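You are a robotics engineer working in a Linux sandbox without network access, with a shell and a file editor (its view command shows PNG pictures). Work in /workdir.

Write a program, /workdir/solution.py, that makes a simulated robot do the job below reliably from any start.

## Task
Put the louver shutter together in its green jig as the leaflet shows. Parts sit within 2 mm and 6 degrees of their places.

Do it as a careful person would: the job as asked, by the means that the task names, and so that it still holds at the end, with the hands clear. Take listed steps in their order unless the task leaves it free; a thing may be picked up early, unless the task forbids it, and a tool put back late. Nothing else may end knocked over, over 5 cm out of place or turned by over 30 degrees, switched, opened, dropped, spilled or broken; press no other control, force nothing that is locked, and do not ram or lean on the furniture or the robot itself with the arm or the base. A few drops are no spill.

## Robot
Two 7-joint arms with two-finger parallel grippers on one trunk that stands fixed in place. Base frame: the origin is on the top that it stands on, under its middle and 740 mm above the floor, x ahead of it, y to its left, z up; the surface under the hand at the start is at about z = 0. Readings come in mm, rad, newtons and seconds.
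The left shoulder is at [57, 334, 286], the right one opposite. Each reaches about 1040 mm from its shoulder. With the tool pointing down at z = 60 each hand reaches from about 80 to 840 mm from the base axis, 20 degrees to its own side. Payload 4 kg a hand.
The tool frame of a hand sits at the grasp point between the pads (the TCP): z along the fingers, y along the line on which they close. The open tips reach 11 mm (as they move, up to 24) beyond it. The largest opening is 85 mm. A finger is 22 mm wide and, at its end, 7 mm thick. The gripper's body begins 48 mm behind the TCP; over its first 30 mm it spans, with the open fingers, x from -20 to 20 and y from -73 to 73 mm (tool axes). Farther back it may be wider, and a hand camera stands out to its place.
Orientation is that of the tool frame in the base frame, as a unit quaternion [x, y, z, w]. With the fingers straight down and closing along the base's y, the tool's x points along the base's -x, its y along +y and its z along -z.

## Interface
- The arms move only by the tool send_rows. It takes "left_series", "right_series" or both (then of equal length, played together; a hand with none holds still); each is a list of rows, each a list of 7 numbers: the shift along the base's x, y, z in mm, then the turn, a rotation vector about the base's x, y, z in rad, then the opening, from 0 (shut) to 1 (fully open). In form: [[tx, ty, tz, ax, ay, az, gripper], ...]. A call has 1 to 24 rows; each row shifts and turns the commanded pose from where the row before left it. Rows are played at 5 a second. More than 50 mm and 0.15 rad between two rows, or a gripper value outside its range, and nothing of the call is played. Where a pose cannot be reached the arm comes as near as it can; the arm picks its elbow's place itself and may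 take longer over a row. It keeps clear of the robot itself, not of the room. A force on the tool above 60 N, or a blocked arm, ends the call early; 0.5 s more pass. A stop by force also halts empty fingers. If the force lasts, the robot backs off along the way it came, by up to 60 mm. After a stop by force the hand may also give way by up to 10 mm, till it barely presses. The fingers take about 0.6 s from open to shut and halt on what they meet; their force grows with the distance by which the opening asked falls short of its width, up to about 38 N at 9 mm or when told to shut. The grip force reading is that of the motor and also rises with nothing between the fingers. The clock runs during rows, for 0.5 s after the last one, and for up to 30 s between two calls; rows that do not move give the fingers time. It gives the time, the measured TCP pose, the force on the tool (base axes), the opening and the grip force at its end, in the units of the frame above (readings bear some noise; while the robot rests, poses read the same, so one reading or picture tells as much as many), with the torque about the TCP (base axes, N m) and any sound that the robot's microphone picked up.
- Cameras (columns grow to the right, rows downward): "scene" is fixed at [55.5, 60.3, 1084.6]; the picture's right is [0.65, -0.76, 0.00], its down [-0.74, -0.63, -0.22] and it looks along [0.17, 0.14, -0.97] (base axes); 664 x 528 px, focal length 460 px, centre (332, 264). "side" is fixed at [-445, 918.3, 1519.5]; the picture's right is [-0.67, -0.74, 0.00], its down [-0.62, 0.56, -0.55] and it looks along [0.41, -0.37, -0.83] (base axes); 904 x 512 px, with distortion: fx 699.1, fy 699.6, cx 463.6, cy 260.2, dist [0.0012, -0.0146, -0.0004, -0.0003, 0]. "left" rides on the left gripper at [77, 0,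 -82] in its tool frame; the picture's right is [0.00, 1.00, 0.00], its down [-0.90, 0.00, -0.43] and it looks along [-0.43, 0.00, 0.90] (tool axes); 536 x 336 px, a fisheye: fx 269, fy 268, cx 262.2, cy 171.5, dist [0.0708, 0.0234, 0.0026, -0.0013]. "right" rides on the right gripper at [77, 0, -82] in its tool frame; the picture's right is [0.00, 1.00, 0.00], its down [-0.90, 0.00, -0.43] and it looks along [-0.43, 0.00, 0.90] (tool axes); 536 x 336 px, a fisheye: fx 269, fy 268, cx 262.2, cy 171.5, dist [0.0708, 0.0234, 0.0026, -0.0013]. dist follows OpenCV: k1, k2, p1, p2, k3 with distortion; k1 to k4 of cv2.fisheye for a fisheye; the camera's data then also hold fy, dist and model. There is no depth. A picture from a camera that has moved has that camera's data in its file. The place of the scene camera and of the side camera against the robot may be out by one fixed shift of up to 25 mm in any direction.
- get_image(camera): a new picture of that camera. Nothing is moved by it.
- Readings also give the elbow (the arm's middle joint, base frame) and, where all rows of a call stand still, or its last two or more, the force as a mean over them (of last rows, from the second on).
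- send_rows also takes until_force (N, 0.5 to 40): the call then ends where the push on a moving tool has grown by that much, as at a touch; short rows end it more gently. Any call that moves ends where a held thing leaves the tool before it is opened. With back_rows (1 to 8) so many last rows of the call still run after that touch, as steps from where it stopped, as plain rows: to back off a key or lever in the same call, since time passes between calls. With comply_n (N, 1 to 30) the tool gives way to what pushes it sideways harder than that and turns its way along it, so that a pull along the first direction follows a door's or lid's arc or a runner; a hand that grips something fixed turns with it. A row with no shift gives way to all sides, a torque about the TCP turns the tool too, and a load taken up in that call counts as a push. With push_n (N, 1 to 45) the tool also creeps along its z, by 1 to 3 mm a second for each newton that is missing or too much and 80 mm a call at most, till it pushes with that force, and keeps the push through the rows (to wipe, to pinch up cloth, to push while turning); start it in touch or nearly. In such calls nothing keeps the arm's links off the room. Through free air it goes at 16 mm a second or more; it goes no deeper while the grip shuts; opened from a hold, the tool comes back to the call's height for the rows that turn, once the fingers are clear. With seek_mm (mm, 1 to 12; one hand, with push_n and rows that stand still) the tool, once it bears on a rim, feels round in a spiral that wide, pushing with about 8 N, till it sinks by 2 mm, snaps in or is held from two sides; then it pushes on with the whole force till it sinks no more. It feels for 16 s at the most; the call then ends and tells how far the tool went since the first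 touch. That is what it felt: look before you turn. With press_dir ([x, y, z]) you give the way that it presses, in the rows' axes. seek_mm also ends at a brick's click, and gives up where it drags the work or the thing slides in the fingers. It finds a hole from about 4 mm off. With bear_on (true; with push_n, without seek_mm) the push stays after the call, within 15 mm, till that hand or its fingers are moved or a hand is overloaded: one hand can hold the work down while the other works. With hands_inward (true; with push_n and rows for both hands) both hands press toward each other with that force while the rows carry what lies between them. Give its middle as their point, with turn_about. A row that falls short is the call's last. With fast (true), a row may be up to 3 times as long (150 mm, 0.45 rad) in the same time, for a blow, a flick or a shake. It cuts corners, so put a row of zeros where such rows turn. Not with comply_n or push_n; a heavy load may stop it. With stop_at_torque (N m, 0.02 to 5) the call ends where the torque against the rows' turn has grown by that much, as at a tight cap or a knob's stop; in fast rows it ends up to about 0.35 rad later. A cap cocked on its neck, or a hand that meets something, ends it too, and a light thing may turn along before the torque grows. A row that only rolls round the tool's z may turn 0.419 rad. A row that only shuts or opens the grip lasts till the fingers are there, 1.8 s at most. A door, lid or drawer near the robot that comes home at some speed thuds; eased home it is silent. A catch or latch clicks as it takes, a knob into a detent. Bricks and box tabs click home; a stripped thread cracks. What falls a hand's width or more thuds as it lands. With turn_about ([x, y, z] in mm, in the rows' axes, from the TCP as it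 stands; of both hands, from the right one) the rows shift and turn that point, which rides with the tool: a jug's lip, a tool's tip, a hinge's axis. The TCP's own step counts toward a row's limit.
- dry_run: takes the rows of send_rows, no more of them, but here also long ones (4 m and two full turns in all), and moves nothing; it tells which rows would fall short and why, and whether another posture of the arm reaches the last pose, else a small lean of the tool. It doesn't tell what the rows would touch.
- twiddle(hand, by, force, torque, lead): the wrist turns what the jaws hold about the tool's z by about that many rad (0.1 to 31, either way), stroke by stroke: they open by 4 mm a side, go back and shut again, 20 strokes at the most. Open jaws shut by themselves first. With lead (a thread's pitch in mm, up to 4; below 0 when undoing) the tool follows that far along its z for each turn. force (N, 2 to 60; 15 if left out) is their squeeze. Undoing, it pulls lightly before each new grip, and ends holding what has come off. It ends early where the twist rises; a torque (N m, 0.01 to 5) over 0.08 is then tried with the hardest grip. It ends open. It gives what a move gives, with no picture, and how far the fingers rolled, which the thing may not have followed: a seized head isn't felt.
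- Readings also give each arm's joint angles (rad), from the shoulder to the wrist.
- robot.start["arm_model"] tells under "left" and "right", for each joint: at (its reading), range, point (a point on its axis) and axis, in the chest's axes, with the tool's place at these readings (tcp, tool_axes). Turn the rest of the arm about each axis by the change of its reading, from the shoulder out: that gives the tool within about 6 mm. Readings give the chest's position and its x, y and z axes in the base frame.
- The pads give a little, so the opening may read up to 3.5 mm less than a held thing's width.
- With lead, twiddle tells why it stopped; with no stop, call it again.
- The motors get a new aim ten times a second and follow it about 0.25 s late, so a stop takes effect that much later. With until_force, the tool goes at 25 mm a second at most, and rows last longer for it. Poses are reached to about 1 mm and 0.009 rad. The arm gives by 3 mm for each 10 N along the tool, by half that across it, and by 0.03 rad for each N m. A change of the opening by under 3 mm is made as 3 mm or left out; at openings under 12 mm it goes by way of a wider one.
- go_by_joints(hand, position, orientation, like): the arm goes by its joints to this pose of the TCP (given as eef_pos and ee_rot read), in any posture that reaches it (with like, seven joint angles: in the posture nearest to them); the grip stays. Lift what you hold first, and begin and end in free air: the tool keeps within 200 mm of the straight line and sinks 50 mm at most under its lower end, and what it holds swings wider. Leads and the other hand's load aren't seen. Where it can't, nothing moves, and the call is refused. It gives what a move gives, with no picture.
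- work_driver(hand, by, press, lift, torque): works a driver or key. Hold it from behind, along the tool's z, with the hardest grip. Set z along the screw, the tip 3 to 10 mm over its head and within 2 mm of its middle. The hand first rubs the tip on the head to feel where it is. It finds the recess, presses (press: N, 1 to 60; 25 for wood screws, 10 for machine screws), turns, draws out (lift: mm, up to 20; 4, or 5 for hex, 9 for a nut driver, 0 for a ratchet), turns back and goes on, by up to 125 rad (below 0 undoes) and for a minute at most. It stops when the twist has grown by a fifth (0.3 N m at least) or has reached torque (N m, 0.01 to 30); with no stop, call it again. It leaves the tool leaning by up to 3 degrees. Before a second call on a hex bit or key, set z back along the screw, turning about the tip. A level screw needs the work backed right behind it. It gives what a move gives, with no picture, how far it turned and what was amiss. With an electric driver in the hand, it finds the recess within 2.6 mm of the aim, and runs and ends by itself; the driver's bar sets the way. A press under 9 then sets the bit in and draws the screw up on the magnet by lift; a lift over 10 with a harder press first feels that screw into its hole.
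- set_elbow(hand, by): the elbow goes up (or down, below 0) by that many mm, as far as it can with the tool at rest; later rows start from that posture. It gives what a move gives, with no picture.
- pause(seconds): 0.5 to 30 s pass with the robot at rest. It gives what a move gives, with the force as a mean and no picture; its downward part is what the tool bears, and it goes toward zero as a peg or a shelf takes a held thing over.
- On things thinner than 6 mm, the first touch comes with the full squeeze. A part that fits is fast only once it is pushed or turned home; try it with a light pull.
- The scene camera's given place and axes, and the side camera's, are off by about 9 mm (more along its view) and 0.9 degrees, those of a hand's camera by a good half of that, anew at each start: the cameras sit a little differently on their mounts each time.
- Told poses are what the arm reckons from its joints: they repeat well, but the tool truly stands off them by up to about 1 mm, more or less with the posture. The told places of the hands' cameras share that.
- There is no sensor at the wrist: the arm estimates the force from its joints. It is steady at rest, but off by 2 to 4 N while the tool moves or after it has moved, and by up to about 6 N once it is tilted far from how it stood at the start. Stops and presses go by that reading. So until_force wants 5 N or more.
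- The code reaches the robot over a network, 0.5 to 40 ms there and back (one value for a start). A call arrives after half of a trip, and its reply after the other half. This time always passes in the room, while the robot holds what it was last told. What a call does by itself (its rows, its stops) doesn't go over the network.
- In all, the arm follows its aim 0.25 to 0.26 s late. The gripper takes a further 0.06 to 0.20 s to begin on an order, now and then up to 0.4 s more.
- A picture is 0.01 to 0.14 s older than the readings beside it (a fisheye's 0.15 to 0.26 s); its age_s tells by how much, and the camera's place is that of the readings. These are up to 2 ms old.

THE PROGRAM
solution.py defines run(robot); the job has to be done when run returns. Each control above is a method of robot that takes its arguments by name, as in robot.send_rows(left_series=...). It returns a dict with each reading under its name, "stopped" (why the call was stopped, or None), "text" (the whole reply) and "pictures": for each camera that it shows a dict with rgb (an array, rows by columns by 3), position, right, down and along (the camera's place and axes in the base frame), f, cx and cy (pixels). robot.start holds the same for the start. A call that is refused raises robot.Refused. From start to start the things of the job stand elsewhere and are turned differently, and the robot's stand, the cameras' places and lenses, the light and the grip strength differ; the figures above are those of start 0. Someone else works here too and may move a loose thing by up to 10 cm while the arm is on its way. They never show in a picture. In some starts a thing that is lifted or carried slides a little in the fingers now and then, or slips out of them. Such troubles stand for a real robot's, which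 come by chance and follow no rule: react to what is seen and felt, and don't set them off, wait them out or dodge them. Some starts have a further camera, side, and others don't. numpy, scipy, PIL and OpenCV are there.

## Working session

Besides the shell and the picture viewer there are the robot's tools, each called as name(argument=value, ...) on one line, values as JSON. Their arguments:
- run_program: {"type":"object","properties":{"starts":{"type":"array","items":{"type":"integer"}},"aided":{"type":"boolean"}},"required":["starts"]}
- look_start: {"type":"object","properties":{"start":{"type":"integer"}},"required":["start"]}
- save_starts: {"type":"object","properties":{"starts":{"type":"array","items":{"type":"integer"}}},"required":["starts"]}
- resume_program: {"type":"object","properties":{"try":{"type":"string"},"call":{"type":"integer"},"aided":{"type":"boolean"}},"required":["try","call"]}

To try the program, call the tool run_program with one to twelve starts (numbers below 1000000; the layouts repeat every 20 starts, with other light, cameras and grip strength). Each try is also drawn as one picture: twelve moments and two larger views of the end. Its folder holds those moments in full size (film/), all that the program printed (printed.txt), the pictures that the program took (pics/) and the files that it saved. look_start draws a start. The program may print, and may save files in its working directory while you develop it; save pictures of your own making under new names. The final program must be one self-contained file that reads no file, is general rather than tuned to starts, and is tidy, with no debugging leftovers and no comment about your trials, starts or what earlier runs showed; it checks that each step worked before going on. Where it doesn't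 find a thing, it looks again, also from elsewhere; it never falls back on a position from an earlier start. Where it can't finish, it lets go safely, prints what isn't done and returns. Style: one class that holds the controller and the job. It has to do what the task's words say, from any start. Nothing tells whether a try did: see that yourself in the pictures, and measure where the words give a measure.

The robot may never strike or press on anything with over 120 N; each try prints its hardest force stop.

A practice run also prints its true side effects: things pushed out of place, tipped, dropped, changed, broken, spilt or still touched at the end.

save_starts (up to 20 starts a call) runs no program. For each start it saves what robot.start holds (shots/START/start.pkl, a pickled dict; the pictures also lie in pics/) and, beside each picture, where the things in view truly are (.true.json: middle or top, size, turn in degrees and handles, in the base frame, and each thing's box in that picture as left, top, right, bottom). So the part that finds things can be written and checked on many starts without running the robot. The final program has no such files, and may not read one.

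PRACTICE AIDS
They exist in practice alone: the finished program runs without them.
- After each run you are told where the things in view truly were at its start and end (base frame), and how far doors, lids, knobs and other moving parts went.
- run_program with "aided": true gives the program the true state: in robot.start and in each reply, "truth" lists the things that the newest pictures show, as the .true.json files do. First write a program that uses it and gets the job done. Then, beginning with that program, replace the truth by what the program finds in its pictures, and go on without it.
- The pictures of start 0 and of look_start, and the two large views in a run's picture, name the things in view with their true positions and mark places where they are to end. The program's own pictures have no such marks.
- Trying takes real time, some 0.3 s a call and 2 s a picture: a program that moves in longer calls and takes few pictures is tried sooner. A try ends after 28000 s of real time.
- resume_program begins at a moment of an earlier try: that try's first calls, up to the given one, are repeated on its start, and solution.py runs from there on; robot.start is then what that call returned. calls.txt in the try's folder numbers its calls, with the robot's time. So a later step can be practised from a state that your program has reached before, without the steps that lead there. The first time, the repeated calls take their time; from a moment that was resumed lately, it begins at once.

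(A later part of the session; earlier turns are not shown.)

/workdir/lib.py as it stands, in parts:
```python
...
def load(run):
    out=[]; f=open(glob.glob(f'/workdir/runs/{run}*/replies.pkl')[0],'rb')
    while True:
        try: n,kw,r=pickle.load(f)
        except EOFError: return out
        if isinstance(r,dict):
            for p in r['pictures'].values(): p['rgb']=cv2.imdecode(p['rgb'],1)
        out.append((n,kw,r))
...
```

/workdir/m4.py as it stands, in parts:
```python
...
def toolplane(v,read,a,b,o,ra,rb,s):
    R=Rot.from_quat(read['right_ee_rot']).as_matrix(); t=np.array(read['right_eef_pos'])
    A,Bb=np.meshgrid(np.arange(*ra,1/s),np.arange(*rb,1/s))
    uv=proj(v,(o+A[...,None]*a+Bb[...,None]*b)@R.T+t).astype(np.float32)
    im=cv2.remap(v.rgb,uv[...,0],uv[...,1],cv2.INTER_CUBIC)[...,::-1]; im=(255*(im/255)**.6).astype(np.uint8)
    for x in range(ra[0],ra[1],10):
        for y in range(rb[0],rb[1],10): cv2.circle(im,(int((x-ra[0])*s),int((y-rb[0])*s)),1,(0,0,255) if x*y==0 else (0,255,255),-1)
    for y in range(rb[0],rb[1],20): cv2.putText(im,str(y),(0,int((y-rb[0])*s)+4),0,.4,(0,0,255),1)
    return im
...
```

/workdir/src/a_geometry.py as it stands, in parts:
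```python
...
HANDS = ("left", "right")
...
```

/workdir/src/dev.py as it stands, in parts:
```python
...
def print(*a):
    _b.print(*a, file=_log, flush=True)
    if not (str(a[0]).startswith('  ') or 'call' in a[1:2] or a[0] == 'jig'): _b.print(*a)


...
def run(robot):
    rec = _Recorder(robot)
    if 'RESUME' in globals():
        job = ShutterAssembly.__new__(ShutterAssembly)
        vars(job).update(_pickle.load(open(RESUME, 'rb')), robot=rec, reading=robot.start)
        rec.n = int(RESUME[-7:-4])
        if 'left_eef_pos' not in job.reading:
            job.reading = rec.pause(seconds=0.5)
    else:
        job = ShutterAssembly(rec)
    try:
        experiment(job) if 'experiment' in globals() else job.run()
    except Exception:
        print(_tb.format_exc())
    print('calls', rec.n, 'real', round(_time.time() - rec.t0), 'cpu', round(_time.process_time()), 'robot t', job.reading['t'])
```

run_program(starts=[0,1,2,4,5,6,10,12], aided=true)

```text
start 0: the program ran to its end; ended at 422 s after 229 calls; force stops 0; side effects: none; picture: runs/021_start0/film.png
truly, at the start (base frame, mm): hinge stile middle [205.0, 453.0, 14.0], turned 174.0 degrees; plain stile middle [284.0, 532.0, 14.0], turned 177.0 degrees; shutter rail middle [339.0, -200.0, 14.0], turned 176.0 degrees; cover strip middle [277.0, 590.0, 5.0], turned 0.0 degrees; shutter rail middle [520.0, -81.0, 14.0], turned -79.0 degrees; cover strip middle [319.0, 653.0, 5.0], turned 0.0 degrees; corner peg middle [336.0, -14.0, 19.0], turned 83.0 degrees; corner peg middle [262.0, 12.0, 19.0], turned 154.0 degrees; corner peg middle [366.0, -59.0, 19.0], turned 104.0 degrees; corner peg middle [349.0, 18.0, 19.0], turned -73.0 degrees; louver slat middle [202.0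, -26.0, 22.0], turned -90.0 degrees; louver slat middle [202.0, -54.0, 22.0], turned -90.0 degrees; louver slat middle [202.0, -82.0, 22.0], turned -90.0 degrees; louver slat middle [202.0, -110.0, 22.0], turned -90.0 degrees; louver slat middle [202.0, -138.0, 22.0], turned -90.0 degrees; louver slat middle [202.0, -166.0, 22.0], turned -90.0 degrees
truly, at the end (base frame, mm): hinge stile middle [239.0, 200.0, 30.0], turned 30.0 degrees; plain stile middle [284.0, 532.0, 14.0], turned 177.0 degrees; shutter rail middle [339.0, -200.0, 14.0], turned 176.0 degrees; cover strip middle [277.0, 590.0, 5.0], turned 0.0 degrees; shutter rail middle [520.0, -81.0, 14.0], turned -79.0 degrees; cover strip middle [319.0, 653.0, 5.0], turned 0.0 degrees; corner peg middle [336.0, -14.0, 19.0], turned 83.0 degrees; corner peg middle [262.0, 12.0, 19.0], turned 154.0 degrees; corner peg middle [366.0, -59.0, 19.0], turned 104.0 degrees; corner peg middle [349.0, 18.0, 19.0], turned -73.0 degrees; louver slat middle [202.0, -26.0, 22.0], turned -90.0 degrees; louver slat middle [202.0, -54.0, 22.0], turned -90.0 degrees; louver slat middle [202.0, -82.0, 22.0], turned -90.0 degrees; louver slat middle [202.0, -110.0, 22.0], turned -90.0 degrees; louver slat middle [202.0, -138.0, 22.0], turned -90.0 degrees; louver slat middle [202.0, -166.0, 22.0], turned -90.0 degrees
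hinge stile: the left hand has no free way to [270. 226.  91.]
MISHAP at call 71 left (214.4 450.0 85.5 | 179.8 24.2 -6.3) {'hinge stile'}
hinge stile: the right hand has no free way to [159. 217.  62.]
MISHAP at call 118 right (217.6 222.0 85.0 | -179.9 -11.8 -179.5) {'hinge stile'}
hinge stile: the right hand has no free way to [159. 217.  62.]
MISHAP at call 146 right (265.7 224.9 84.9 | -179.9 -12.0 -150.1) {'hinge stile'}
hinge stile: the right hand has no free way to [159. 217.  62.]
MISHAP at call 176 right (266.4 224.7 85.7 | -179.9 -11.9 -149.8) {'hinge stile'}
hinge stile: the right hand has no free way to [159. 217.  62.]
MISHAP at call 202 right (264.7 224.2 84.6 | -180.0 -11.8 -149.9) {'hinge stile'}
hinge stile: the hinge stile is not where it was
MISHAP at call 225 right (266.6 224.6 80.3 | 180.0 -11.9 -149.4) {'hinge stile'}
Giving up: hinge stile could not be put in.
Not done: hinge stile, plain stile, rail 1, rail 2, peg 1, peg 2, peg 3, peg 4, slat 1, slat 2, slat 3, slat 4, slat 5, slat 6, slat 7, cover 1, cover 2
calls 229 real 242 cpu 32 robot t 422.4

start 1: the program ran to its end; ended at 822 s after 557 calls; force stops 0; side effects: door slat0 is still touched; picture: runs/021_start1/film.png
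truly, at the start (base frame, mm): hinge stile middle [379.0, 398.0, 14.0], turned -178.0 degrees; plain stile middle [486.0, 472.0, 14.0], turned -4.0 degrees; shutter rail middle [419.0, -162.0, 14.0], turned 4.0 degrees; cover strip middle [393.0, 536.0, 5.0], turned 1.0 degrees; shutter rail middle [554.0, -214.0, 14.0], turned 139.0 degrees; cover strip middle [295.0, 620.0, 5.0], turned 168.0 degrees; corner peg middle [430.0, -40.0, 19.0], turned -44.0 degrees; corner peg middle [111.0, -21.0, 19.0], turned 143.0 degrees; corner peg middle [355.0, -31.0, 19.0], turned -152.0 degrees; corner peg middle [315.0, -16.0, 19.0], turned 136.0 degrees; louver slat middle [302.0, -76.0, 22.0], turned -90.0 degrees; louver slat middle [302.0, -104.0, 22.0], turned -90.0 degrees; louver slat middle [302.0, -132.0, 22.0], turned -90.0 degrees; louver slat middle [302.0, -160.0, 22.0], turned -90.0 degrees; louver slat middle [302.0, -188.0, 22.0], turned -90.0 degrees; louver slat middle [302.0, -216.0, 22.0], turned -90.0 degrees
truly, at the end (base frame, mm): hinge stile middle [256.0, 170.0, 26.0], turned -90.0 degrees; plain stile middle [415.0, 170.0, 26.0], turned -90.0 degrees; shutter rail middle [337.0, 300.0, 26.0], turned -90.0 degrees; cover strip middle [393.0, 536.0, 5.0], turned 1.0 degrees; shutter rail middle [337.0, 40.0, 26.0], turned 90.0 degrees; cover strip middle [295.0, 620.0, 5.0], turned 168.0 degrees; corner peg middle [259.0, 39.0, 34.0], turned -11.0 degrees; corner peg middle [416.0, 40.0, 34.0], turned 147.0 degrees; corner peg middle [259.0, 300.0, 34.0], turned -101.0 degrees; corner peg middle [416.0, 301.0, 34.0], turned -170.0 degrees; louver slat middle [333.0, 85.0, 98.0], turned -110.0 degrees; louver slat middle [340.0, 105.0, 39.0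], turned -109.0 degrees; louver slat middle [338.0, 141.0, 28.0], turned -90.0 degrees; louver slat middle [338.0, 170.0, 28.0], turned -90.0 degrees; louver slat middle [337.0, 199.0, 28.0], turned -90.0 degrees; louver slat middle [338.0, 228.0, 28.0], turned -90.0 degrees
slat 6: it is not in its place
MISHAP at call 481 left (340.5 62.6 100.2 | -179.7 -0.1 2.7) {'slat'}
slat 6: slat 6 does not go in
MISHAP at call 542 right (342.7 74.5 72.1 | -137.1 20.3 18.0) {'slat'}
slat 6: there is no room for the slat
MISHAP at call 545 right (342.5 74.5 110.5 | -137.2 20.2 18.0) {'slat'}
slat 6: there is no room for the slat
MISHAP at call 548 right (342.5 74.5 110.3 | -137.1 20.3 18.0) {'slat'}
slat 6: there is no room for the slat
MISHAP at call 551 right (342.5 74.5 110.3 | -137.1 20.3 18.0) {'slat'}
slat 6: there is no room for the slat
MISHAP at call 554 right (342.5 74.5 110.3 | -137.1 20.3 18.0) {'slat'}
Giving up: slat 6 could not be put in.
The hands are not parked: there is no room for the slat.
Not done: slat 6, slat 7, cover 1, cover 2
calls 557 real 469 cpu 48 robot t 821.8

start 2: the program ran to its end; ended at 779 s after 482 calls; force stops 0; side effects: none; picture: runs/021_start2/film.png
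truly, at the start (base frame, mm): hinge stile middle [336.0, 249.0, 14.0], turned -173.0 degrees; plain stile middle [392.0, 334.0, 14.0], turned 179.0 degrees; shutter rail middle [425.0, -277.0, 14.0], turned -3.0 degrees; cover strip middle [333.0, 390.0, 5.0], turned 2.0 degrees; shutter rail middle [544.0, -366.0, 14.0], turned -153.0 degrees; cover strip middle [324.0, 499.0, 5.0], turned -173.0 degrees; corner peg middle [489.0, -180.0, 19.0], turned 100.0 degrees; corner peg middle [210.0, -32.0, 19.0], turned -62.0 degrees; corner peg middle [482.0, -95.0, 19.0], turned -34.0 degrees; corner peg middle [465.0, 94.0, 19.0], turned -44.0 degrees; louver slat middle [302.0, -226.0, 22.0], turned -90.0 degrees; louver slat middle [302.0, -254.0, 22.0], turned -90.0 degrees; louver slat middle [302.0, -282.0, 22.0], turned -90.0 degrees; louver slat middle [302.0, -310.0, 22.0], turned -90.0 degrees; louver slat middle [302.0, -338.0, 22.0], turned -90.0 degrees; louver slat middle [302.0, -366.0, 22.0], turned -90.0 degrees
truly, at the end (base frame, mm): hinge stile middle [256.0, 20.0, 26.0], turned -90.0 degrees; plain stile middle [415.0, 20.0, 26.0], turned -90.0 degrees; shutter rail middle [337.0, -110.0, 26.0], turned -90.0 degrees; cover strip middle [333.0, 390.0, 5.0], turned 2.0 degrees; shutter rail middle [337.0, 151.0, 26.0], turned -90.0 degrees; cover strip middle [324.0, 499.0, 5.0], turned -173.0 degrees; corner peg middle [311.0, 111.0, 21.0], turned -10.0 degrees; corner peg middle [383.0, 230.0, 19.0], turned -130.0 degrees; corner peg middle [192.0, 67.0, 5.0], turned -36.0 degrees; corner peg middle [259.0, 150.0, 34.0], turned -37.0 degrees; louver slat middle [302.0, -226.0, 22.0], turned -90.0 degrees; louver slat middle [302.0, -254.0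, 22.0], turned -90.0 degrees; louver slat middle [302.0, -282.0, 22.0], turned -90.0 degrees; louver slat middle [302.0, -310.0, 22.0], turned -90.0 degrees; louver slat middle [302.0, -338.0, 22.0], turned -90.0 degrees; louver slat middle [302.0, -366.0, 22.0], turned -90.0 degrees
peg 1: it is not in its place
MISHAP at call 197 right (257.2 148.6 100.3 | -179.8 -0.3 59.7) {'peg'}
peg 1: the right hand did not get through: stopped in row 14 (right hand): the held thing left the tool; the commanded pose is now the measured one
MISHAP at call 234 right (272.6 129.9 124.5 | 179.8 0.2 43.5) {'peg'}
peg 1: it is not in its place
MISHAP at call 286 right (246.2 141.4 100.1 | -179.8 0.2 45.3) {'peg'}
peg 1: the peg is not where it was
MISHAP at call 302 right (483.8 -98.1 79.9 | -179.9 0.1 21.4) {'peg'}
peg 1: peg 1 does not go in
MISHAP at call 380 right (266.3 155.0 107.3 | 179.8 10.5 29.9) {'peg'}
peg 1: peg 1 does not go in
MISHAP at call 472 right (260.4 153.7 111.5 | 179.6 -3.4 60.2) {'peg'}
Giving up: peg 1 could not be put in.
Not done: peg 1, peg 2, peg 3, peg 4, slat 1, slat 2, slat 3, slat 4, slat 5, slat 6, slat 7, cover 1, cover 2
calls 482 real 420 cpu 58 robot t 779.3

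start 4: the program ran to its end; ended at 785 s after 488 calls; force stops 0; side effects: none; picture: runs/021_start4/film.png
truly, at the start (base frame, mm): hinge stile middle [301.0, 343.0, 14.0], turned 175.0 degrees; plain stile middle [330.0, 412.0, 14.0], turned -179.0 degrees; shutter rail middle [370.0, -267.0, 14.0], turned -4.0 degrees; cover strip middle [268.0, 518.0, 5.0], turned -3.0 degrees; shutter rail middle [515.0, -271.0, 14.0], turned -177.0 degrees; cover strip middle [315.0, 591.0, 5.0], turned -2.0 degrees; corner peg middle [193.0, -77.0, 19.0], turned -52.0 degrees; corner peg middle [430.0, 165.0, 5.0], turned -90.0 degrees; corner peg middle [507.0, -129.0, 19.0], turned 65.0 degrees; corner peg middle [426.0, -86.0, 19.0], turned -100.0 degrees; louver slat middle [252.0, -126.0, 22.0], turned -90.0 degrees; louver slat middle [252.0, -154.0, 22.0], turned -90.0 degrees; louver slat middle [252.0, -182.0, 22.0], turned -90.0 degrees; louver slat middle [252.0, -210.0, 22.0], turned -90.0 degrees; louver slat middle [252.0, -238.0, 22.0], turned -90.0 degrees; louver slat middle [252.0, -266.0, 22.0], turned -90.0 degrees
truly, at the end (base frame, mm): hinge stile middle [206.0, 120.0, 26.0], turned -90.0 degrees; plain stile middle [365.0, 120.0, 26.0], turned -90.0 degrees; shutter rail middle [287.0, -10.0, 26.0], turned -90.0 degrees; cover strip middle [268.0, 518.0, 5.0], turned -3.0 degrees; shutter rail middle [286.0, 250.0, 26.0], turned 90.0 degrees; cover strip middle [315.0, 591.0, 5.0], turned -2.0 degrees; corner peg middle [335.0, 315.0, 19.0], turned 153.0 degrees; corner peg middle [430.0, 165.0, 5.0], turned -90.0 degrees; corner peg middle [381.0, 319.0, 19.0], turned 139.0 degrees; corner peg middle [208.0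, 251.0, 34.0], turned -33.0 degrees; louver slat middle [252.0, -126.0, 22.0], turned -90.0 degrees; louver slat middle [252.0, -154.0, 22.0], turned -90.0 degrees; louver slat middle [252.0, -182.0, 22.0], turned -90.0 degrees; louver slat middle [252.0, -210.0, 22.0], turned -90.0 degrees; louver slat middle [252.0, -238.0, 22.0], turned -90.0 degrees; louver slat middle [252.0, -266.0, 22.0], turned -90.0 degrees
peg 1: it is not in its place
MISHAP at call 189 right (207.9 250.2 99.4 | 179.9 0.1 90.0) {'peg'}
peg 1: peg 1 does not go in
MISHAP at call 271 right (208.4 253.6 113.8 | -179.4 -5.2 90.1) {'peg'}
peg 1: peg 1 does not go in
MISHAP at call 320 right (216.1 249.1 110.6 | -179.4 15.4 -14.8) {'peg'}
peg 1: peg 1 does not go in
MISHAP at call 372 right (214.5 243.1 115.7 | 178.3 -30.8 120.9) {'peg'}
peg 1: peg 1 does not go in
MISHAP at call 429 right (212.7 242.9 118.9 | 179.9 -22.4 120.2) {'peg'}
peg 1: peg 1 does not go in
MISHAP at call 479 right (213.1 244.8 115.6 | 178.6 -29.3 120.4) {'peg'}
Giving up: peg 1 could not be put in.
The hands are not parked: the right hand has no free way to [ 420. -580.  320.].
Not done: peg 1, peg 2, peg 3, peg 4, slat 1, slat 2, slat 3, slat 4, slat 5, slat 6, slat 7, cover 1, cover 2
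calls 488 real 428 cpu 51 robot t 785.4

start 5: the program ran to its end; ended at 1213 s after 728 calls; force stops 0; side effects: none; picture: runs/021_start5/film.png
truly, at the start (base frame, mm): hinge stile middle [325.0, 349.0, 14.0], turned 174.0 degrees; plain stile middle [344.0, 426.0, 14.0], turned 177.0 degrees; shutter rail middle [276.0, -367.0, 14.0], turned -101.0 degrees; cover strip middle [348.0, 532.0, 5.0], turned -16.0 degrees; shutter rail middle [580.0, -275.0, 14.0], turned -158.0 degrees; cover strip middle [295.0, 646.0, 5.0], turned -175.0 degrees; corner peg middle [459.0, -106.0, 19.0], turned 66.0 degrees; corner peg middle [298.0, -95.0, 19.0], turned 28.0 degrees; corner peg middle [414.0, 16.0, 19.0], turned 29.0 degrees; corner peg middle [464.0, 245.0, 19.0], turned -88.0 degrees; louver slat middle [252.0, -126.0, 22.0], turned -90.0 degrees; louver slat middle [252.0, -154.0, 22.0], turned -90.0 degrees; louver slat middle [252.0, -182.0, 22.0], turned -90.0 degrees; louver slat middle [252.0, -210.0, 22.0], turned -90.0 degrees; louver slat middle [252.0, -238.0, 22.0], turned -90.0 degrees; louver slat middle [252.0, -266.0, 22.0], turned -90.0 degrees
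truly, at the end (base frame, mm): hinge stile middle [206.0, 120.0, 26.0], turned -90.0 degrees; plain stile middle [365.0, 120.0, 26.0], turned -90.0 degrees; shutter rail middle [287.0, -11.0, 26.0], turned -91.0 degrees; cover strip middle [348.0, 532.0, 5.0], turned -16.0 degrees; shutter rail middle [286.0, 251.0, 26.0], turned -90.0 degrees; cover strip middle [295.0, 646.0, 5.0], turned -175.0 degrees; corner peg middle [208.0, 251.0, 34.0], turned 81.0 degrees; corner peg middle [209.0, -10.0, 34.0], turned -147.0 degrees; corner peg middle [-46.0, -322.0, 5.0], turned 60.0 degrees; corner peg middle [490.0, 252.0, 5.0], turned -8.0 degrees; louver slat middle [251.0, -126.0, 22.0], turned -90.0 degrees; louver slat middle [252.0, -154.0, 22.0], turned -90.0 degrees; louver slat middle [252.0, -182.0, 22.0], turned -90.0 degrees; louver slat middle [252.0, -210.0, 22.0], turned -90.0 degrees; louver slat middle [252.0, -238.0, 22.0], turned -90.0 degrees; louver slat middle [252.0, -266.0, 22.0], turned -90.0 degrees
hinge stile: the right hand did not get through: stopped in row 7 (right hand): the held thing left the tool; the commanded pose is now the measured one
MISHAP at call 71 right (274.0 253.6 89.2 | -179.9 -12.4 33.0) {'hinge stile'}
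peg 1: peg 1 does not go in
MISHAP at call 211 right (209.8 251.0 115.1 | -179.8 0.3 45.1) {'peg'}
peg 1: peg 1 does not go in
MISHAP at call 261 right (211.0 251.3 120.4 | 179.9 -2.1 45.0) {'peg'}
peg 1: the right hand did not get through: stopped in row 15 (right hand): the held thing left the tool; the commanded pose is now the measured one
MISHAP at call 287 right (371.7 244.4 111.1 | 180.0 -14.9 99.6) {'peg'}
peg 1: peg 1 does not go in
MISHAP at call 328 right (215.5 249.2 116.0 | 180.0 13.2 -15.0) {'peg'}
peg 2: peg 2 does not go in
MISHAP at call 422 left (208.2 -9.9 117.9 | -179.1 -1.4 -90.0) {'peg'}
peg 2: it is not in its place
MISHAP at call 467 left (208.0 -9.8 100.1 | 179.6 0.1 -45.2) {'peg'}
peg 2: peg 2 does not go in
MISHAP at call 553 left (205.6 -15.9 116.0 | -180.0 13.6 -120.0) {'peg'}
peg 2: the peg is not where it was
MISHAP at call 574 left (380.4 -90.4 80.2 | -179.7 -0.1 -60.1) {'peg'}
peg 2: the peg slipped out of the hand
MISHAP at call 654 right (230.2 -13.1 119.2 | 178.8 -41.3 165.8) {'peg'}
peg 2: the fingers did not get the peg
MISHAP at call 726 left (482.0 218.1 26.0 | -179.7 -44.8 73.0) {'peg'}
Giving up: peg 2 could not be put in.
The hands are not parked: the left hand has no free way to [420. 580. 320.].
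Not done: peg 2, peg 3, peg 4, slat 1, slat 2, slat 3, slat 4, slat 5, slat 6, slat 7, cover 1, cover 2
calls 728 real 600 cpu 77 robot t 1213.1

start 6: the program ran to its end; ended at 784 s after 504 calls; force stops 0; side effects: none; picture: runs/021_start6/film.png
truly, at the start (base frame, mm): hinge stile middle [339.0, 154.0, 14.0], turned -180.0 degrees; plain stile middle [303.0, 237.0, 14.0], turned 179.0 degrees; shutter rail middle [423.0, -413.0, 14.0], turned 1.0 degrees; cover strip middle [271.0, 446.0, 5.0], turned -169.0 degrees; shutter rail middle [501.0, -398.0, 14.0], turned 4.0 degrees; cover strip middle [558.0, 330.0, 5.0], turned -10.0 degrees; corner peg middle [512.0, -50.0, 19.0], turned -48.0 degrees; corner peg middle [484.0, 39.0, 19.0], turned 82.0 degrees; corner peg middle [392.0, -287.0, 19.0], turned 70.0 degrees; corner peg middle [530.0, 40.0, 19.0], turned -82.0 degrees; louver slat middle [302.0, -326.0, 22.0], turned -90.0 degrees; louver slat middle [302.0, -354.0, 22.0], turned -90.0 degrees; louver slat middle [302.0, -382.0, 22.0], turned -90.0 degrees; louver slat middle [302.0, -410.0, 22.0], turned -90.0 degrees; louver slat middle [302.0, -438.0, 22.0], turned -90.0 degrees; louver slat middle [302.0, -466.0, 22.0], turned -90.0 degrees
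truly, at the end (base frame, mm): hinge stile middle [256.0, -80.0, 26.0], turned -90.0 degrees; plain stile middle [416.0, -80.0, 26.0], turned -90.0 degrees; shutter rail middle [338.0, -211.0, 26.0], turned 90.0 degrees; cover strip middle [271.0, 446.0, 5.0], turned -169.0 degrees; shutter rail middle [338.0, 50.0, 26.0], turned 90.0 degrees; cover strip middle [558.0, 330.0, 5.0], turned -10.0 degrees; corner peg middle [259.0, 50.0, 34.0], turned -33.0 degrees; corner peg middle [416.0, 50.0, 34.0], turned 63.0 degrees; corner peg middle [416.0, -211.0, 43.0], turned 22.0 degrees; corner peg middle [259.0, -210.0, 34.0], turned -85.0 degrees; louver slat middle [302.0, -326.0, 22.0], turned -90.0 degrees; louver slat middle [302.0, -354.0, 22.0], turned -90.0 degrees; louver slat middle [302.0, -382.0, 22.0], turned -90.0 degrees; louver slat middle [302.0, -410.0, 22.0], turned -90.0 degrees; louver slat middle [302.0, -438.0, 22.0], turned -90.0 degrees; louver slat middle [302.0, -466.0, 22.0], turned -90.0 degrees
peg 4: peg 4 does not go in
MISHAP at call 284 left (414.4 -201.9 122.1 | 179.6 -22.4 -74.8) {'peg'}
peg 4: it is not in its place
MISHAP at call 324 left (415.1 -210.1 99.6 | 179.9 -0.3 -60.0) {'peg'}
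peg 4: no peg is to be seen
MISHAP at call 375 right (329.5 -679.7 319.9 | 180.0 -0.3 -44.9) {'peg'}
peg 4: no peg is to be seen
MISHAP at call 419 right (380.2 -549.7 320.4 | 180.0 -0.3 -115.0) {'peg'}
peg 4: no peg is to be seen
MISHAP at call 462 right (359.7 -620.5 319.5 | -179.9 -0.1 -79.9) {'peg'}
peg 4: no peg is to be seen
MISHAP at call 501 right (329.0 -680.4 320.3 | -179.7 -0.0 -45.1) {'peg'}
Giving up: peg 4 could not be put in.
Not done: peg 4, slat 1, slat 2, slat 3, slat 4, slat 5, slat 6, slat 7, cover 1, cover 2
calls 504 real 430 cpu 59 robot t 784.2

start 10: the program ran to its end; ended at 663 s after 448 calls; force stops 0; side effects: none; picture: runs/021_start10/film.png
truly, at the start (base frame, mm): hinge stile middle [377.0, 255.0, 14.0], turned -180.0 degrees; plain stile middle [404.0, 327.0, 14.0], turned -176.0 degrees; shutter rail middle [414.0, -325.0, 14.0], turned 5.0 degrees; cover strip middle [377.0, 390.0, 5.0], turned 0.0 degrees; shutter rail middle [616.0, -295.0, 14.0], turned 47.0 degrees; cover strip middle [267.0, 510.0, 5.0], turned -10.0 degrees; corner peg middle [344.0, 200.0, 19.0], turned 132.0 degrees; corner peg middle [489.0, 76.0, 19.0], turned -99.0 degrees; corner peg middle [483.0, 103.0, 5.0], turned -91.0 degrees; corner peg middle [511.0, 122.0, 19.0], turned -14.0 degrees; louver slat middle [302.0, -226.0, 22.0], turned -90.0 degrees; louver slat middle [302.0, -254.0, 22.0], turned -90.0 degrees; louver slat middle [302.0, -282.0, 22.0], turned -90.0 degrees; louver slat middle [302.0, -310.0, 22.0], turned -90.0 degrees; louver slat middle [302.0, -338.0, 22.0], turned -90.0 degrees; louver slat middle [302.0, -366.0, 22.0], turned -90.0 degrees
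truly, at the end (base frame, mm): hinge stile middle [256.0, 20.0, 26.0], turned -90.0 degrees; plain stile middle [415.0, 21.0, 26.0], turned -90.0 degrees; shutter rail middle [337.0, -110.0, 26.0], turned 90.0 degrees; cover strip middle [377.0, 390.0, 5.0], turned 0.0 degrees; shutter rail middle [337.0, 150.0, 26.0], turned 90.0 degrees; cover strip middle [267.0, 510.0, 5.0], turned -10.0 degrees; corner peg middle [335.0, 227.0, 19.0], turned 117.0 degrees; corner peg middle [380.0, 228.0, 19.0], turned -49.0 degrees; corner peg middle [483.0, 103.0, 5.0], turned -91.0 degrees; corner peg middle [259.0, 150.0, 34.0], turned -13.0 degrees; louver slat middle [302.0, -226.0, 22.0], turned -90.0 degrees; louver slat middle [302.0, -254.0, 22.0], turned -90.0 degrees; louver slat middle [302.0, -282.0, 22.0], turned -90.0 degrees; louver slat middle [302.0, -310.0, 22.0], turned -90.0 degrees; louver slat middle [302.0, -338.0, 22.0], turned -90.0 degrees; louver slat middle [302.0, -366.0, 22.0], turned -90.0 degrees
peg 1: it is not in its place
MISHAP at call 193 right (259.2 150.4 99.8 | 179.7 -0.2 44.9) {'peg'}
peg 1: peg 1 does not go in
MISHAP at call 237 right (259.2 151.3 119.6 | -179.6 -7.9 45.1) {'peg'}
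peg 1: peg 1 does not go in
MISHAP at call 288 right (260.4 151.1 118.5 | 179.9 -5.0 44.9) {'peg'}
peg 1: peg 1 does not go in
MISHAP at call 341 right (261.3 153.4 118.4 | -179.8 -2.3 44.6) {'peg'}
peg 1: peg 1 does not go in
MISHAP at call 391 right (260.5 153.5 118.6 | -179.7 -3.4 45.1) {'peg'}
peg 1: peg 1 does not go in
MISHAP at call 437 right (260.1 152.2 119.4 | 179.7 -3.8 44.7) {'peg'}
Giving up: peg 1 could not be put in.
Not done: peg 1, peg 2, peg 3, peg 4, slat 1, slat 2, slat 3, slat 4, slat 5, slat 6, slat 7, cover 1, cover 2
calls 448 real 386 cpu 46 robot t 663.4

start 12: the program ran to its end; ended at 557 s after 325 calls; force stops 0; side effects: none; picture: runs/021_start12/film.png
truly, at the start (base frame, mm): hinge stile middle [351.0, 442.0, 14.0], turned -177.0 degrees; plain stile middle [344.0, 512.0, 14.0], turned -178.0 degrees; shutter rail middle [431.0, -93.0, 14.0], turned -7.0 degrees; cover strip middle [379.0, 577.0, 5.0], turned 1.0 degrees; shutter rail middle [504.0, -110.0, 14.0], turned 0.0 degrees; cover strip middle [352.0, 672.0, 5.0], turned 165.0 degrees; corner peg middle [469.0, 185.0, 5.0], turned 31.0 degrees; corner peg middle [574.0, -62.0, 19.0], turned 64.0 degrees; corner peg middle [494.0, 299.0, 19.0], turned 81.0 degrees; corner peg middle [512.0, 27.0, 19.0], turned 116.0 degrees; louver slat middle [302.0, -26.0, 22.0], turned -90.0 degrees; louver slat middle [302.0, -54.0, 22.0], turned -90.0 degrees; louver slat middle [302.0, -82.0, 22.0], turned -90.0 degrees; louver slat middle [302.0, -110.0, 22.0], turned -90.0 degrees; louver slat middle [302.0, -138.0, 22.0], turned -90.0 degrees; louver slat middle [302.0, -166.0, 22.0], turned -90.0 degrees
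truly, at the end (base frame, mm): hinge stile middle [312.0, 223.0, 30.0], turned 150.0 degrees; plain stile middle [344.0, 512.0, 14.0], turned -178.0 degrees; shutter rail middle [431.0, -93.0, 14.0], turned -7.0 degrees; cover strip middle [379.0, 577.0, 5.0], turned 1.0 degrees; shutter rail middle [504.0, -110.0, 14.0], turned 0.0 degrees; cover strip middle [352.0, 672.0, 5.0], turned 165.0 degrees; corner peg middle [469.0, 185.0, 5.0], turned 31.0 degrees; corner peg middle [574.0, -62.0, 19.0], turned 64.0 degrees; corner peg middle [494.0, 299.0, 19.0], turned 81.0 degrees; corner peg middle [512.0, 27.0, 19.0], turned 116.0 degrees; louver slat middle [302.0, -26.0, 22.0], turned -90.0 degrees; louver slat middle [302.0, -54.0, 22.0], turned -90.0 degrees; louver slat middle [302.0, -82.0, 22.0], turned -90.0 degrees; louver slat middle [302.0, -110.0, 22.0], turned -90.0 degrees; louver slat middle [302.0, -138.0, 22.0], turned -90.0 degrees; louver slat middle [302.0, -166.0, 22.0], turned -90.0 degrees
hinge stile: the hinge stile is not where it was
MISHAP at call 102 right (312.6 220.4 76.3 | 179.9 -0.1 -29.7) {'hinge stile'}
hinge stile: no hinge stile is to be seen
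MISHAP at call 157 right (380.5 -549.4 319.9 | -179.9 -0.3 -115.2) {'hinge stile'}
hinge stile: no hinge stile is to be seen
MISHAP at call 199 right (360.3 -619.4 319.6 | -179.8 0.1 -79.9) {'hinge stile'}
hinge stile: no hinge stile is to be seen
MISHAP at call 237 right (329.7 -680.3 319.4 | 179.9 -0.3 -45.0) {'hinge stile'}
hinge stile: no hinge stile is to be seen
MISHAP at call 280 right (380.9 -549.6 319.5 | 179.9 -0.1 -114.9) {'hinge stile'}
hinge stile: no hinge stile is to be seen
MISHAP at call 323 right (360.1 -620.4 319.6 | -179.7 0.2 -79.9) {'hinge stile'}
Giving up: hinge stile could not be put in.
Not done: hinge stile, plain stile, rail 1, rail 2, peg 1, peg 2, peg 3, peg 4, slat 1, slat 2, slat 3, slat 4, slat 5, slat 6, slat 7, cover 1, cover 2
calls 325 real 337 cpu 62 robot t 557.3
```

```bash
cd /workdir; for s in 2 4 10; do echo == $s; grep -m1 -A7 "^peg 1 call" runs/021_start$s/log.txt | grep -v elbow | cut -c1-150; done; echo == 5;  grep -m1 -A14 "^peg 1 call" runs/021_start5/log.txt | grep -v elbow| cut -c1-150;  echo == 6; grep -m1 -A32 "^peg 4 call" runs/021_start6/log.txt | grep -v elbow| cut -c1-150
```

```text
== 2
peg 1 call 162 right direct cost 0.3 0.0 0.3 grip (0.0 0.0 28.4 | -180.0 0.0 -105.0) 19.7 19.7 6 cpu 0.1
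  look 0.63 (464.0 93.4 19.0 | -0.0 -0.0 156.1) moved [-0.6 -0.5 -0. ] true-est [-0.7 -1.   0. ] tilt 0
  gripped 10.1 28.4 [-0.5, 0.7, 0.1] (-0.5 0.1 0.3 | -0.0 0.1 -0.2)
  in hand 0.77 (-0.4 0.7 -1.4 | 0.0 -0.9 0.0) 10.1 true-est [ 0.1 -1.9  1.5] tilt 1
   [179] stopped in row 13 (right hand): the force on the tool changed by as much as was asked; the
  insert (0.1 0.3 29.6 | -0.1 0.3 -0.1) -> (-0.1 1.4 22.3 | 0.2 0.0 -0.2) [0.4, 0.4, -2.5]
  in hand 0.74 (0.3 1.3 -0.5 | 2.6 -0.4 -0.0) 10.1 true-est [-0.2 -3.1  3.5] tilt 4
   [185] stopped in row 14 (right hand): the force on the tool changed by as much as was asked; the
== 4
peg 1 call 169 right direct cost 0.3 0.0 0.3 grip (-0.0 0.0 28.4 | 180.0 0.0 -45.0) 19.7 19.7 6 cpu 0.1
  look 0.93 (425.9 -86.5 19.0 | 0.0 -0.0 72.1) moved [ 0.  -0.3 -0. ] true-est [ 0.5  0.1 -0. ] tilt 0
  gripped 9.9 40.8 [-1.6, -0.6, 0.5] (-0.5 0.2 0.2 | 0.2 -0.2 -0.2)
  in hand 0.73 (-0.4 0.2 -1.1 | 0.1 -0.3 0.0) 9.9 true-est [ 0.9 -0.2  1.4] tilt 1
  insert (-0.3 -0.3 29.3 | 0.1 -0.2 -0.0) -> (-0.7 -1.2 8.3 | -0.1 -0.2 -0.0) [-1.6, -2.2, 5.2]
  confirm 0.85 (-0.9 0.8 9.8 | 0.0 -0.1 0.0) true-est [-0.6  0.8 -0.8] tilt 0
peg 1: it is not in its place
MISHAP at call 189 right (207.9 250.2 99.4 | 179.9 0.1 90.0) {'peg'}
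== 10
peg 1 call 164 right direct cost 0.4 0.1 0.3 grip (0.0 -0.0 28.4 | 180.0 0.0 -0.0) 19.7 19.7 6 cpu 0.2
  look 0.82 (510.9 120.4 19.0 | -0.0 -0.0 46.6) moved [-0.7 -0.6  0. ] true-est [ 1.2  1.  -0. ] tilt 0
  gripped 10.1 42.3 [-1.0, 1.4, 3.4] (-0.2 -0.1 -0.1 | 0.1 0.2 0.0)
  in hand 0.75 (-0.4 -0.8 -1.8 | 0.4 0.4 0.0) 10.1 true-est [1.7 0.6 1.7] tilt 1
   [179] stopped in row 13 (right hand): the force on the tool changed by as much as was asked; the
  insert (0.4 0.6 29.7 | 0.2 -0.2 -0.0) -> (-0.0 0.0 21.6 | 0.2 -0.2 -0.0) [-1.3, 0.6, 2.5]
  in hand 0.81 (-0.4 -0.1 -0.5 | -0.3 -0.1 0.0) 10.1 true-est [2.  0.5 2.4] tilt 0
  insert (0.7 0.1 30.5 | 0.2 0.2 -0.0) -> (0.3 -0.3 7.9 | 0.2 0.2 -0.0) [-0.8, -1.4, 6.6]
== 5
peg 1 call 183 right direct cost 0.3 0.0 0.3 grip (0.0 0.0 28.4 | 180.0 0.0 -45.0) 19.7 19.7 6 cpu 0.1
  look 0.93 (458.7 -105.6 19.0 | 0.0 -0.0 73.3) moved [-0.4 -0.4 -0. ] true-est [-0.3 -0.4 -0. ] tilt 0
  gripped 10.0 35.6 [-0.4, -1.1, 0.0] (-0.3 -0.1 0.6 | 0.2 0.2 -0.1)
  in hand 0.83 (-0.1 0.4 -0.1 | 0.0 0.4 0.0) 10.0 true-est [ 0.7 -1.   1.1] tilt 1
  insert (0.2 0.3 30.0 | -0.2 -0.1 0.1) -> (-0.7 -0.4 8.8 | -0.2 -0.1 0.1) [-1.0, -2.9, 6.6]
  in hand 0.82 (-0.2 -0.1 -0.4 | -0.2 -0.1 -0.0) 10.0 true-est [ 0.8 -1.1  1.2] tilt 0
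  insert (0.3 -0.1 26.3 | -0.0 0.2 0.0) -> (-0.2 -0.5 8.9 | -0.0 0.2 0.0) [-1.5, -2.6, 5.5]
  in hand 0.83 (-0.0 0.4 -0.3 | -0.2 -0.1 -0.0) 10.0 true-est [ 0.8 -2.2  1.3] tilt 0
  insert (-0.0 0.0 26.6 | -0.2 -0.0 0.1) -> (-0.6 0.5 9.4 | -0.2 -0.0 0.1) [-2.3, -4.9, 6.3]
peg 1: peg 1 does not go in
MISHAP at call 211 right (209.8 251.0 115.1 | -179.8 0.3 45.1) {'peg'}
peg 1 call 230 right direct cost 0.3 0.0 0.3 grip (0.0 0.0 28.4 | 180.0 0.0 -75.0) 19.7 19.7 6 cpu 0.1
  look 0.62 (413.6 16.4 19.0 | -0.0 -0.0 100.7) moved [-0.9  0.2 -0. ] true-est [-0.5 -0.3 -0. ] tilt 0
  gripped 10.0 36.1 [-1.5, -1.2, 0.3] (-0.1 0.5 -0.0 | -0.2 0.1 -0.1)
== 6
peg 4 call 252 left direct cost 0.9 0.0 0.3 grip (3.2 -5.5 30.4 | 180.0 -15.0 120.0) 19.7 19.7 6 cpu 0.1
  look 0.92 (391.4 -287.1 19.0 | -0.0 -0.0 178.4) moved [ 0.5  0.1 -0. ] true-est [-0.6 -0.2 -0. ] tilt 0
  gripped 10.0 43.9 [0.6, 1.7, 2.4] (-0.5 0.2 -0.3 | -0.0 -0.2 0.0)
  in hand 0.43 (0.4 0.5 -0.8 | -1.8 -0.7 0.0) 10.0 true-est [-0.3 -0.5  1.3] tilt 1
  in hand 0.64 (2.1 -0.6 -2.7 | -4.8 -3.1 0.1) 10.0 true-est [-1.9  0.4  3.4] tilt 1
   [267] stopped in row 13 (left hand): the force on the tool changed by as much as was asked; the 
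  insert (-0.2 0.6 27.6 | -0.0 0.1 0.0) -> (-0.5 0.5 21.9 | -0.3 0.1 0.0) [1.3, 1.6, 3.6]
  in hand 0.72 (0.2 -0.1 -0.3 | 0.2 -0.3 -0.0) 10.0 true-est [-2.5  0.8  3. ] tilt 4
   [274] stopped in row 15 (left hand): the force on the tool changed by as much as was asked; the 
  insert (0.4 0.1 30.0 | 0.1 0.1 -0.0) -> (0.7 -0.3 21.9 | 0.1 -0.1 0.0) [0.7, 2.6, 3.8]
  in hand 0.69 (0.1 -0.6 -0.5 | -2.0 -0.3 -0.0) 10.0 true-est [-2.5  1.2  3.4] tilt 2
   [283] stopped in row 15 (left hand): the force on the tool changed by as much as was asked; the 
  insert (0.1 -0.0 30.1 | 0.1 0.3 0.0) -> (0.6 0.2 20.8 | 0.2 0.4 -0.0) [1.4, 1.7, 3.5]
peg 4: peg 4 does not go in
MISHAP at call 284 left (414.4 -201.9 122.1 | 179.6 -22.4 -74.8) {'peg'}
peg 4 call 302 left direct cost 0.6 0.0 0.6 grip (0.0 0.0 28.4 | -180.0 0.0 165.0) 19.7 19.7 6 cpu 0.0
  look 0.92 (515.5 -48.4 19.0 | -0.0 -0.0 150.0) moved [-0.5  0.3 -0. ] true-est [-0.2 -0.6  0. ] tilt 0
  gripped 10.0 44.1 [1.1, 2.8, 3.7] (-0.1 -0.1 0.4 | 0.3 -0.1 -0.2)
  in hand 0.79 (0.4 0.4 -0.5 | -0.6 -0.7 -0.0) 10.0 true-est [-1.8 -0.4  1.1] tilt 0
  insert (-0.2 0.2 31.0 | -0.1 0.3 0.0) -> (0.0 1.1 8.2 | 0.1 0.3 0.0) [1.4, 4.0, 5.4]
  confirm 0.83 (0.8 -0.5 8.5 | -0.0 -0.0 -0.0) true-est [-0.9 -0.5  0.5] tilt 0
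peg 4: it is not in its place
MISHAP at call 324 left (415.1 -210.1 99.6 | 179.9 -0.3 -60.0) {'peg'}
peg 4: no peg is to be seen
MISHAP at call 375 right (329.5 -679.7 319.9 | 180.0 -0.3 -44.9) {'peg'}
peg 4: no peg is to be seen
MISHAP at call 419 right (380.2 -549.7 320.4 | 180.0 -0.3 -115.0) {'peg'}
```

```bash
cd /workdir && cat > stat.py <<'E'
import sys,glob,re
for d in sorted(glob.glob(f'runs/{sys.argv[1]}*')):
    L=open(d+'/log.txt').read().splitlines(); picks=0; out=[]; name=''; first=False
    for l in L:
        if ' call ' in l and 'MISHAP' not in l: name=l.split(' call')[0]
        if l.startswith('  gripped'): picks+=1; first=True
        if 'left the tool' in l and l.startswith('   ['): out.append(f'DROP {name} pick#{picks} '+l.split('(')[0].strip())
        m=re.match(r'  in hand (\S+) \((\S+) (\S+) (\S+) \| (\S+) (\S+) (\S+)\)',l)
        if m and first:
            first=False; v=list(map(float,m.groups()))
            if max(map(abs,v[1:4]))>2.2 or max(map(abs,v[4:]))>2.5: out.append(f'slide {name} pick#{picks} {v}')
        m=re.match(r'  look (\S+)',l)
        if m and float(m.group(1))<0.62: out.append(f'{name} '+l[:130])
    print(d[5:],'picks',picks); [print('    ',o) for o in out]
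E
mv stat.py stats.py; python3 stats.py 021; python3 - <<'E'
from lib import *
import collections
for s in (4,6,1):
    log=load(f'021_start{s}')
    print(s,[(i,n[:4],r['sound']) for i,(n,k,r) in enumerate(log) if isinstance(r,dict) and r.get('sound')][:20], [ (i,l) for i,(n,k,r) in enumerate(log) if isinstance(r,dict) for l in r.get('text','').splitlines() if 'sound' in l or 'click' in l or 'hear' in l][:20])
E
```

```text
021_start0 picks 6
     hinge stile   look 0.32 (262.5 220.1 28.5 | 0.0 -0.0 27.8) moved [ 0.3 -2.9  0. ] 
021_start1 picks 16
     slide hinge stile pick#2 [0.87, -1.0, -0.2, 2.5, 0.3, -0.3, 0.0]
     slide slat 6 pick#16 [0.67, -0.7, 0.3, -1.2, 0.4, -4.5, 0.5]
021_start10 picks 10
     peg 1   look 0.59 (344.3 198.7 19.0 | 0.0 0.0 174.5) moved [-0.2 -0.6 -0. ] true-est [ 0.4 -1.3  0. ] tilt 0
021_start12 picks 1
     hinge stile   look 0.56 (309.9 220.5 28.4 | -0.0 0.0 150.4) moved [-2.5  0.6  0. ] true-est [-0.6 -0.4  1.6] tilt 0
021_start2 picks 9
     slide plain stile pick#2 [0.93, -2.6, 0.3, -5.9, -0.1, 0.4, -0.1]
     DROP peg 1 pick#6 [234] stopped in row 14
     peg 1   look 0.0 (484.4 -97.2 19.0 | 0.0 0.0 111.1) moved [0. 0. 0.] 
021_start4 picks 10
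     slide rail 2 pick#4 [0.84, 0.8, -0.0, -0.1, 0.2, -3.7, -0.0]
     slide peg 1 pick#8 [0.63, -0.6, 0.7, -0.2, 3.2, 2.4, 0.0]
     slide peg 1 pick#9 [0.58, 0.4, -0.2, -0.7, -2.0, -2.9, 0.0]
     slide peg 1 pick#10 [0.55, -0.2, 0.5, -0.6, 3.0, -0.3, -0.0]
021_start5 picks 15
     DROP hinge stile pick#1 [71] stopped in row 7
     DROP peg 1 pick#8 [287] stopped in row 15
     peg 2   look 0.0 (380.0 -90.0 19.0 | 0.0 -0.0 75.0) moved [0. 0. 0.] 
     slide peg 2 pick#14 [0.84, 0.1, 0.1, -0.0, 0.7, 3.5, -0.0]
021_start6 picks 9
4 [] []
6 [] []
1 [] []
```

```bash
cd /workdir && cat > hist.py <<'E'
# where things of a name truly were, whenever that changed while not near a hand: python3 hist.py RUN name
from lib import *
log=load(sys.argv[1]); name=sys.argv[2]; a=int(sys.argv[3]) if len(sys.argv)>3 else 0; b=int(sys.argv[4]) if len(sys.argv)>4 else 9999; seen=[]
for i,(n,k,r) in enumerate(log):
    if not isinstance(r,dict) or i>b: continue
    if 'left the tool' in str(r.get('stopped')) and i>=a: print(i,'DROP t',r['t'],r['left_eef_pos'],r['right_eef_pos'])
    for t in r.get('truth') or []:
        if name in t['name'] and not any(np.linalg.norm(np.subtract(t['centre'],s))<4 for s in seen):
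            seen.append(t['centre'])
            near='left_eef_pos' in r and min(np.linalg.norm(np.subtract(t['centre'],r[h+'_eef_pos'])) for h in HANDS)<40
            if i>=max(a,1) and not near: print(i,n,r.get('t'),t['centre'],'yaw',t['yaw'],'tilt',t['tilt'],t['foot_top_z'])
E
python3 hist.py 021_start5 peg | head -50; python3 hist.py 021_start5 hinge | head; python3 hist.py 021_start2 peg | head -30; grep -A12 "MISHAP at call 71" runs/021_start5/log.txt | cut -c1-140
```

```text
71 DROP t 153.4 [419.7, 580.5, 320.5] [274.0, 253.6, 89.2]
287 DROP t 486.3 [420.4, 580.3, 319.3] [371.7, 244.4, 111.1]
287 send_rows 486.3 [430.0, 274.0, 9.0] yaw -16.0 tilt 91 [2.0, 16.0]
288 send_rows 487.0 [492.0, 249.0, 5.0] yaw -17.0 tilt 90 [-1.0, 11.0]
532 send_rows 879.2 [210.0, -11.0, 33.0] yaw -146.0 tilt 2 [14.0, 53.0]
559 send_rows 920.8 [331.0, -130.0, 5.0] yaw 51.0 tilt 90 [-2.0, 12.0]
651 send_rows 1082.1 [102.0, -65.0, 6.0] yaw -116.0 tilt 91 [-1.0, 14.0]
652 send_rows 1083.0 [18.0, -212.0, 5.0] yaw 60.0 tilt 90 [-1.0, 11.0]
653 pause 1084.0 [-35.0, -303.0, 5.0] yaw -120.0 tilt 90 [-1.0, 11.0]
655 send_rows 1085.0 [-46.0, -322.0, 5.0] yaw 60.0 tilt 90 [0.0, 10.0]
71 DROP t 153.4 [419.7, 580.5, 320.5] [274.0, 253.6, 89.2]
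71 send_rows 153.4 [298.0, 319.0, 14.0] yaw -179.0 tilt 0 [0.0, 28.0]
287 DROP t 486.3 [420.4, 580.3, 319.3] [371.7, 244.4, 111.1]
234 DROP t 394.9 [420.2, 579.7, 319.3] [272.6, 129.9, 124.5]
234 send_rows 394.9 [311.0, 111.0, 21.0] yaw -10.0 tilt 90 [14.0, 28.0]
282 send_rows 459.4 [192.0, 67.0, 5.0] yaw -36.0 tilt 90 [-1.0, 11.0]
364 send_rows 594.7 [259.0, 151.0, 33.0] yaw -34.0 tilt 4 [14.0, 53.0]
MISHAP at call 71 right (274.0 253.6 89.2 | -179.9 -12.4 33.0) {'hinge stile'}
  elbow 12 [  77.   49.   19.   52.  -14.   81. -103.] [ 0.8  1.2 -0.2 -0.  -0.   0. ]
  elbow 16 [ 63.  49. -16.  52.  12.  80. 104.] [0.2 0.2 0.4 0.  0.  0. ]
  found hinge stile (297.7 317.6 14.0 | -0.0 0.0 -178.7) 0.78 True
hinge stile call 85 right direct cost 2.7 2.1 0.0 grip (0.0 -0.0 22.2 | 180.0 0.0 180.0) 44 44 0 cpu 0.1
  look 0.86 (297.1 316.6 14.0 | -0.0 -0.0 -178.7) moved [-0.6 -1.   0. ] true-est [-1.   0.4 -0. ] tilt 0
  gripped 34.0 36.0 [-1.0, -1.3, 0.4] (0.1 0.2 0.1 | 0.2 0.0 -0.2)
  in hand 0.86 (-1.0 0.4 0.5 | 0.6 -0.0 -0.2) 34.0 true-est [ 0.9  0.4 -0.2] tilt 0
  insert (0.4 0.5 15.9 | 0.1 -0.1 0.1) -> (0.2 0.3 0.6 | 0.2 0.0 0.1) [-2.9, 0.4, 4.3]
  confirm 0.87 (0.3 0.1 0.5 | -0.1 -0.0 0.2) true-est [ 0.3 -0.4 -0.5] tilt 0
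plain stile call 105 left direct cost 3.1 0.0 1.3 grip (-9.4 0.0 17.7 | -180.0 24.0 -180.0) 44 44 0 cpu 0.1
  look 0.85 (343.1 425.7 14.1 | -0.0 0.0 176.8) moved [ 0.3 -1.6  0. ] true-est [-0.9 -0.3 -0.1] tilt 0
  gripped 34.0 36.0 [2.9, -2.3, 2.9] (-0.8 0.0 -0.7 | -0.1 -0.0 -0.2)
```

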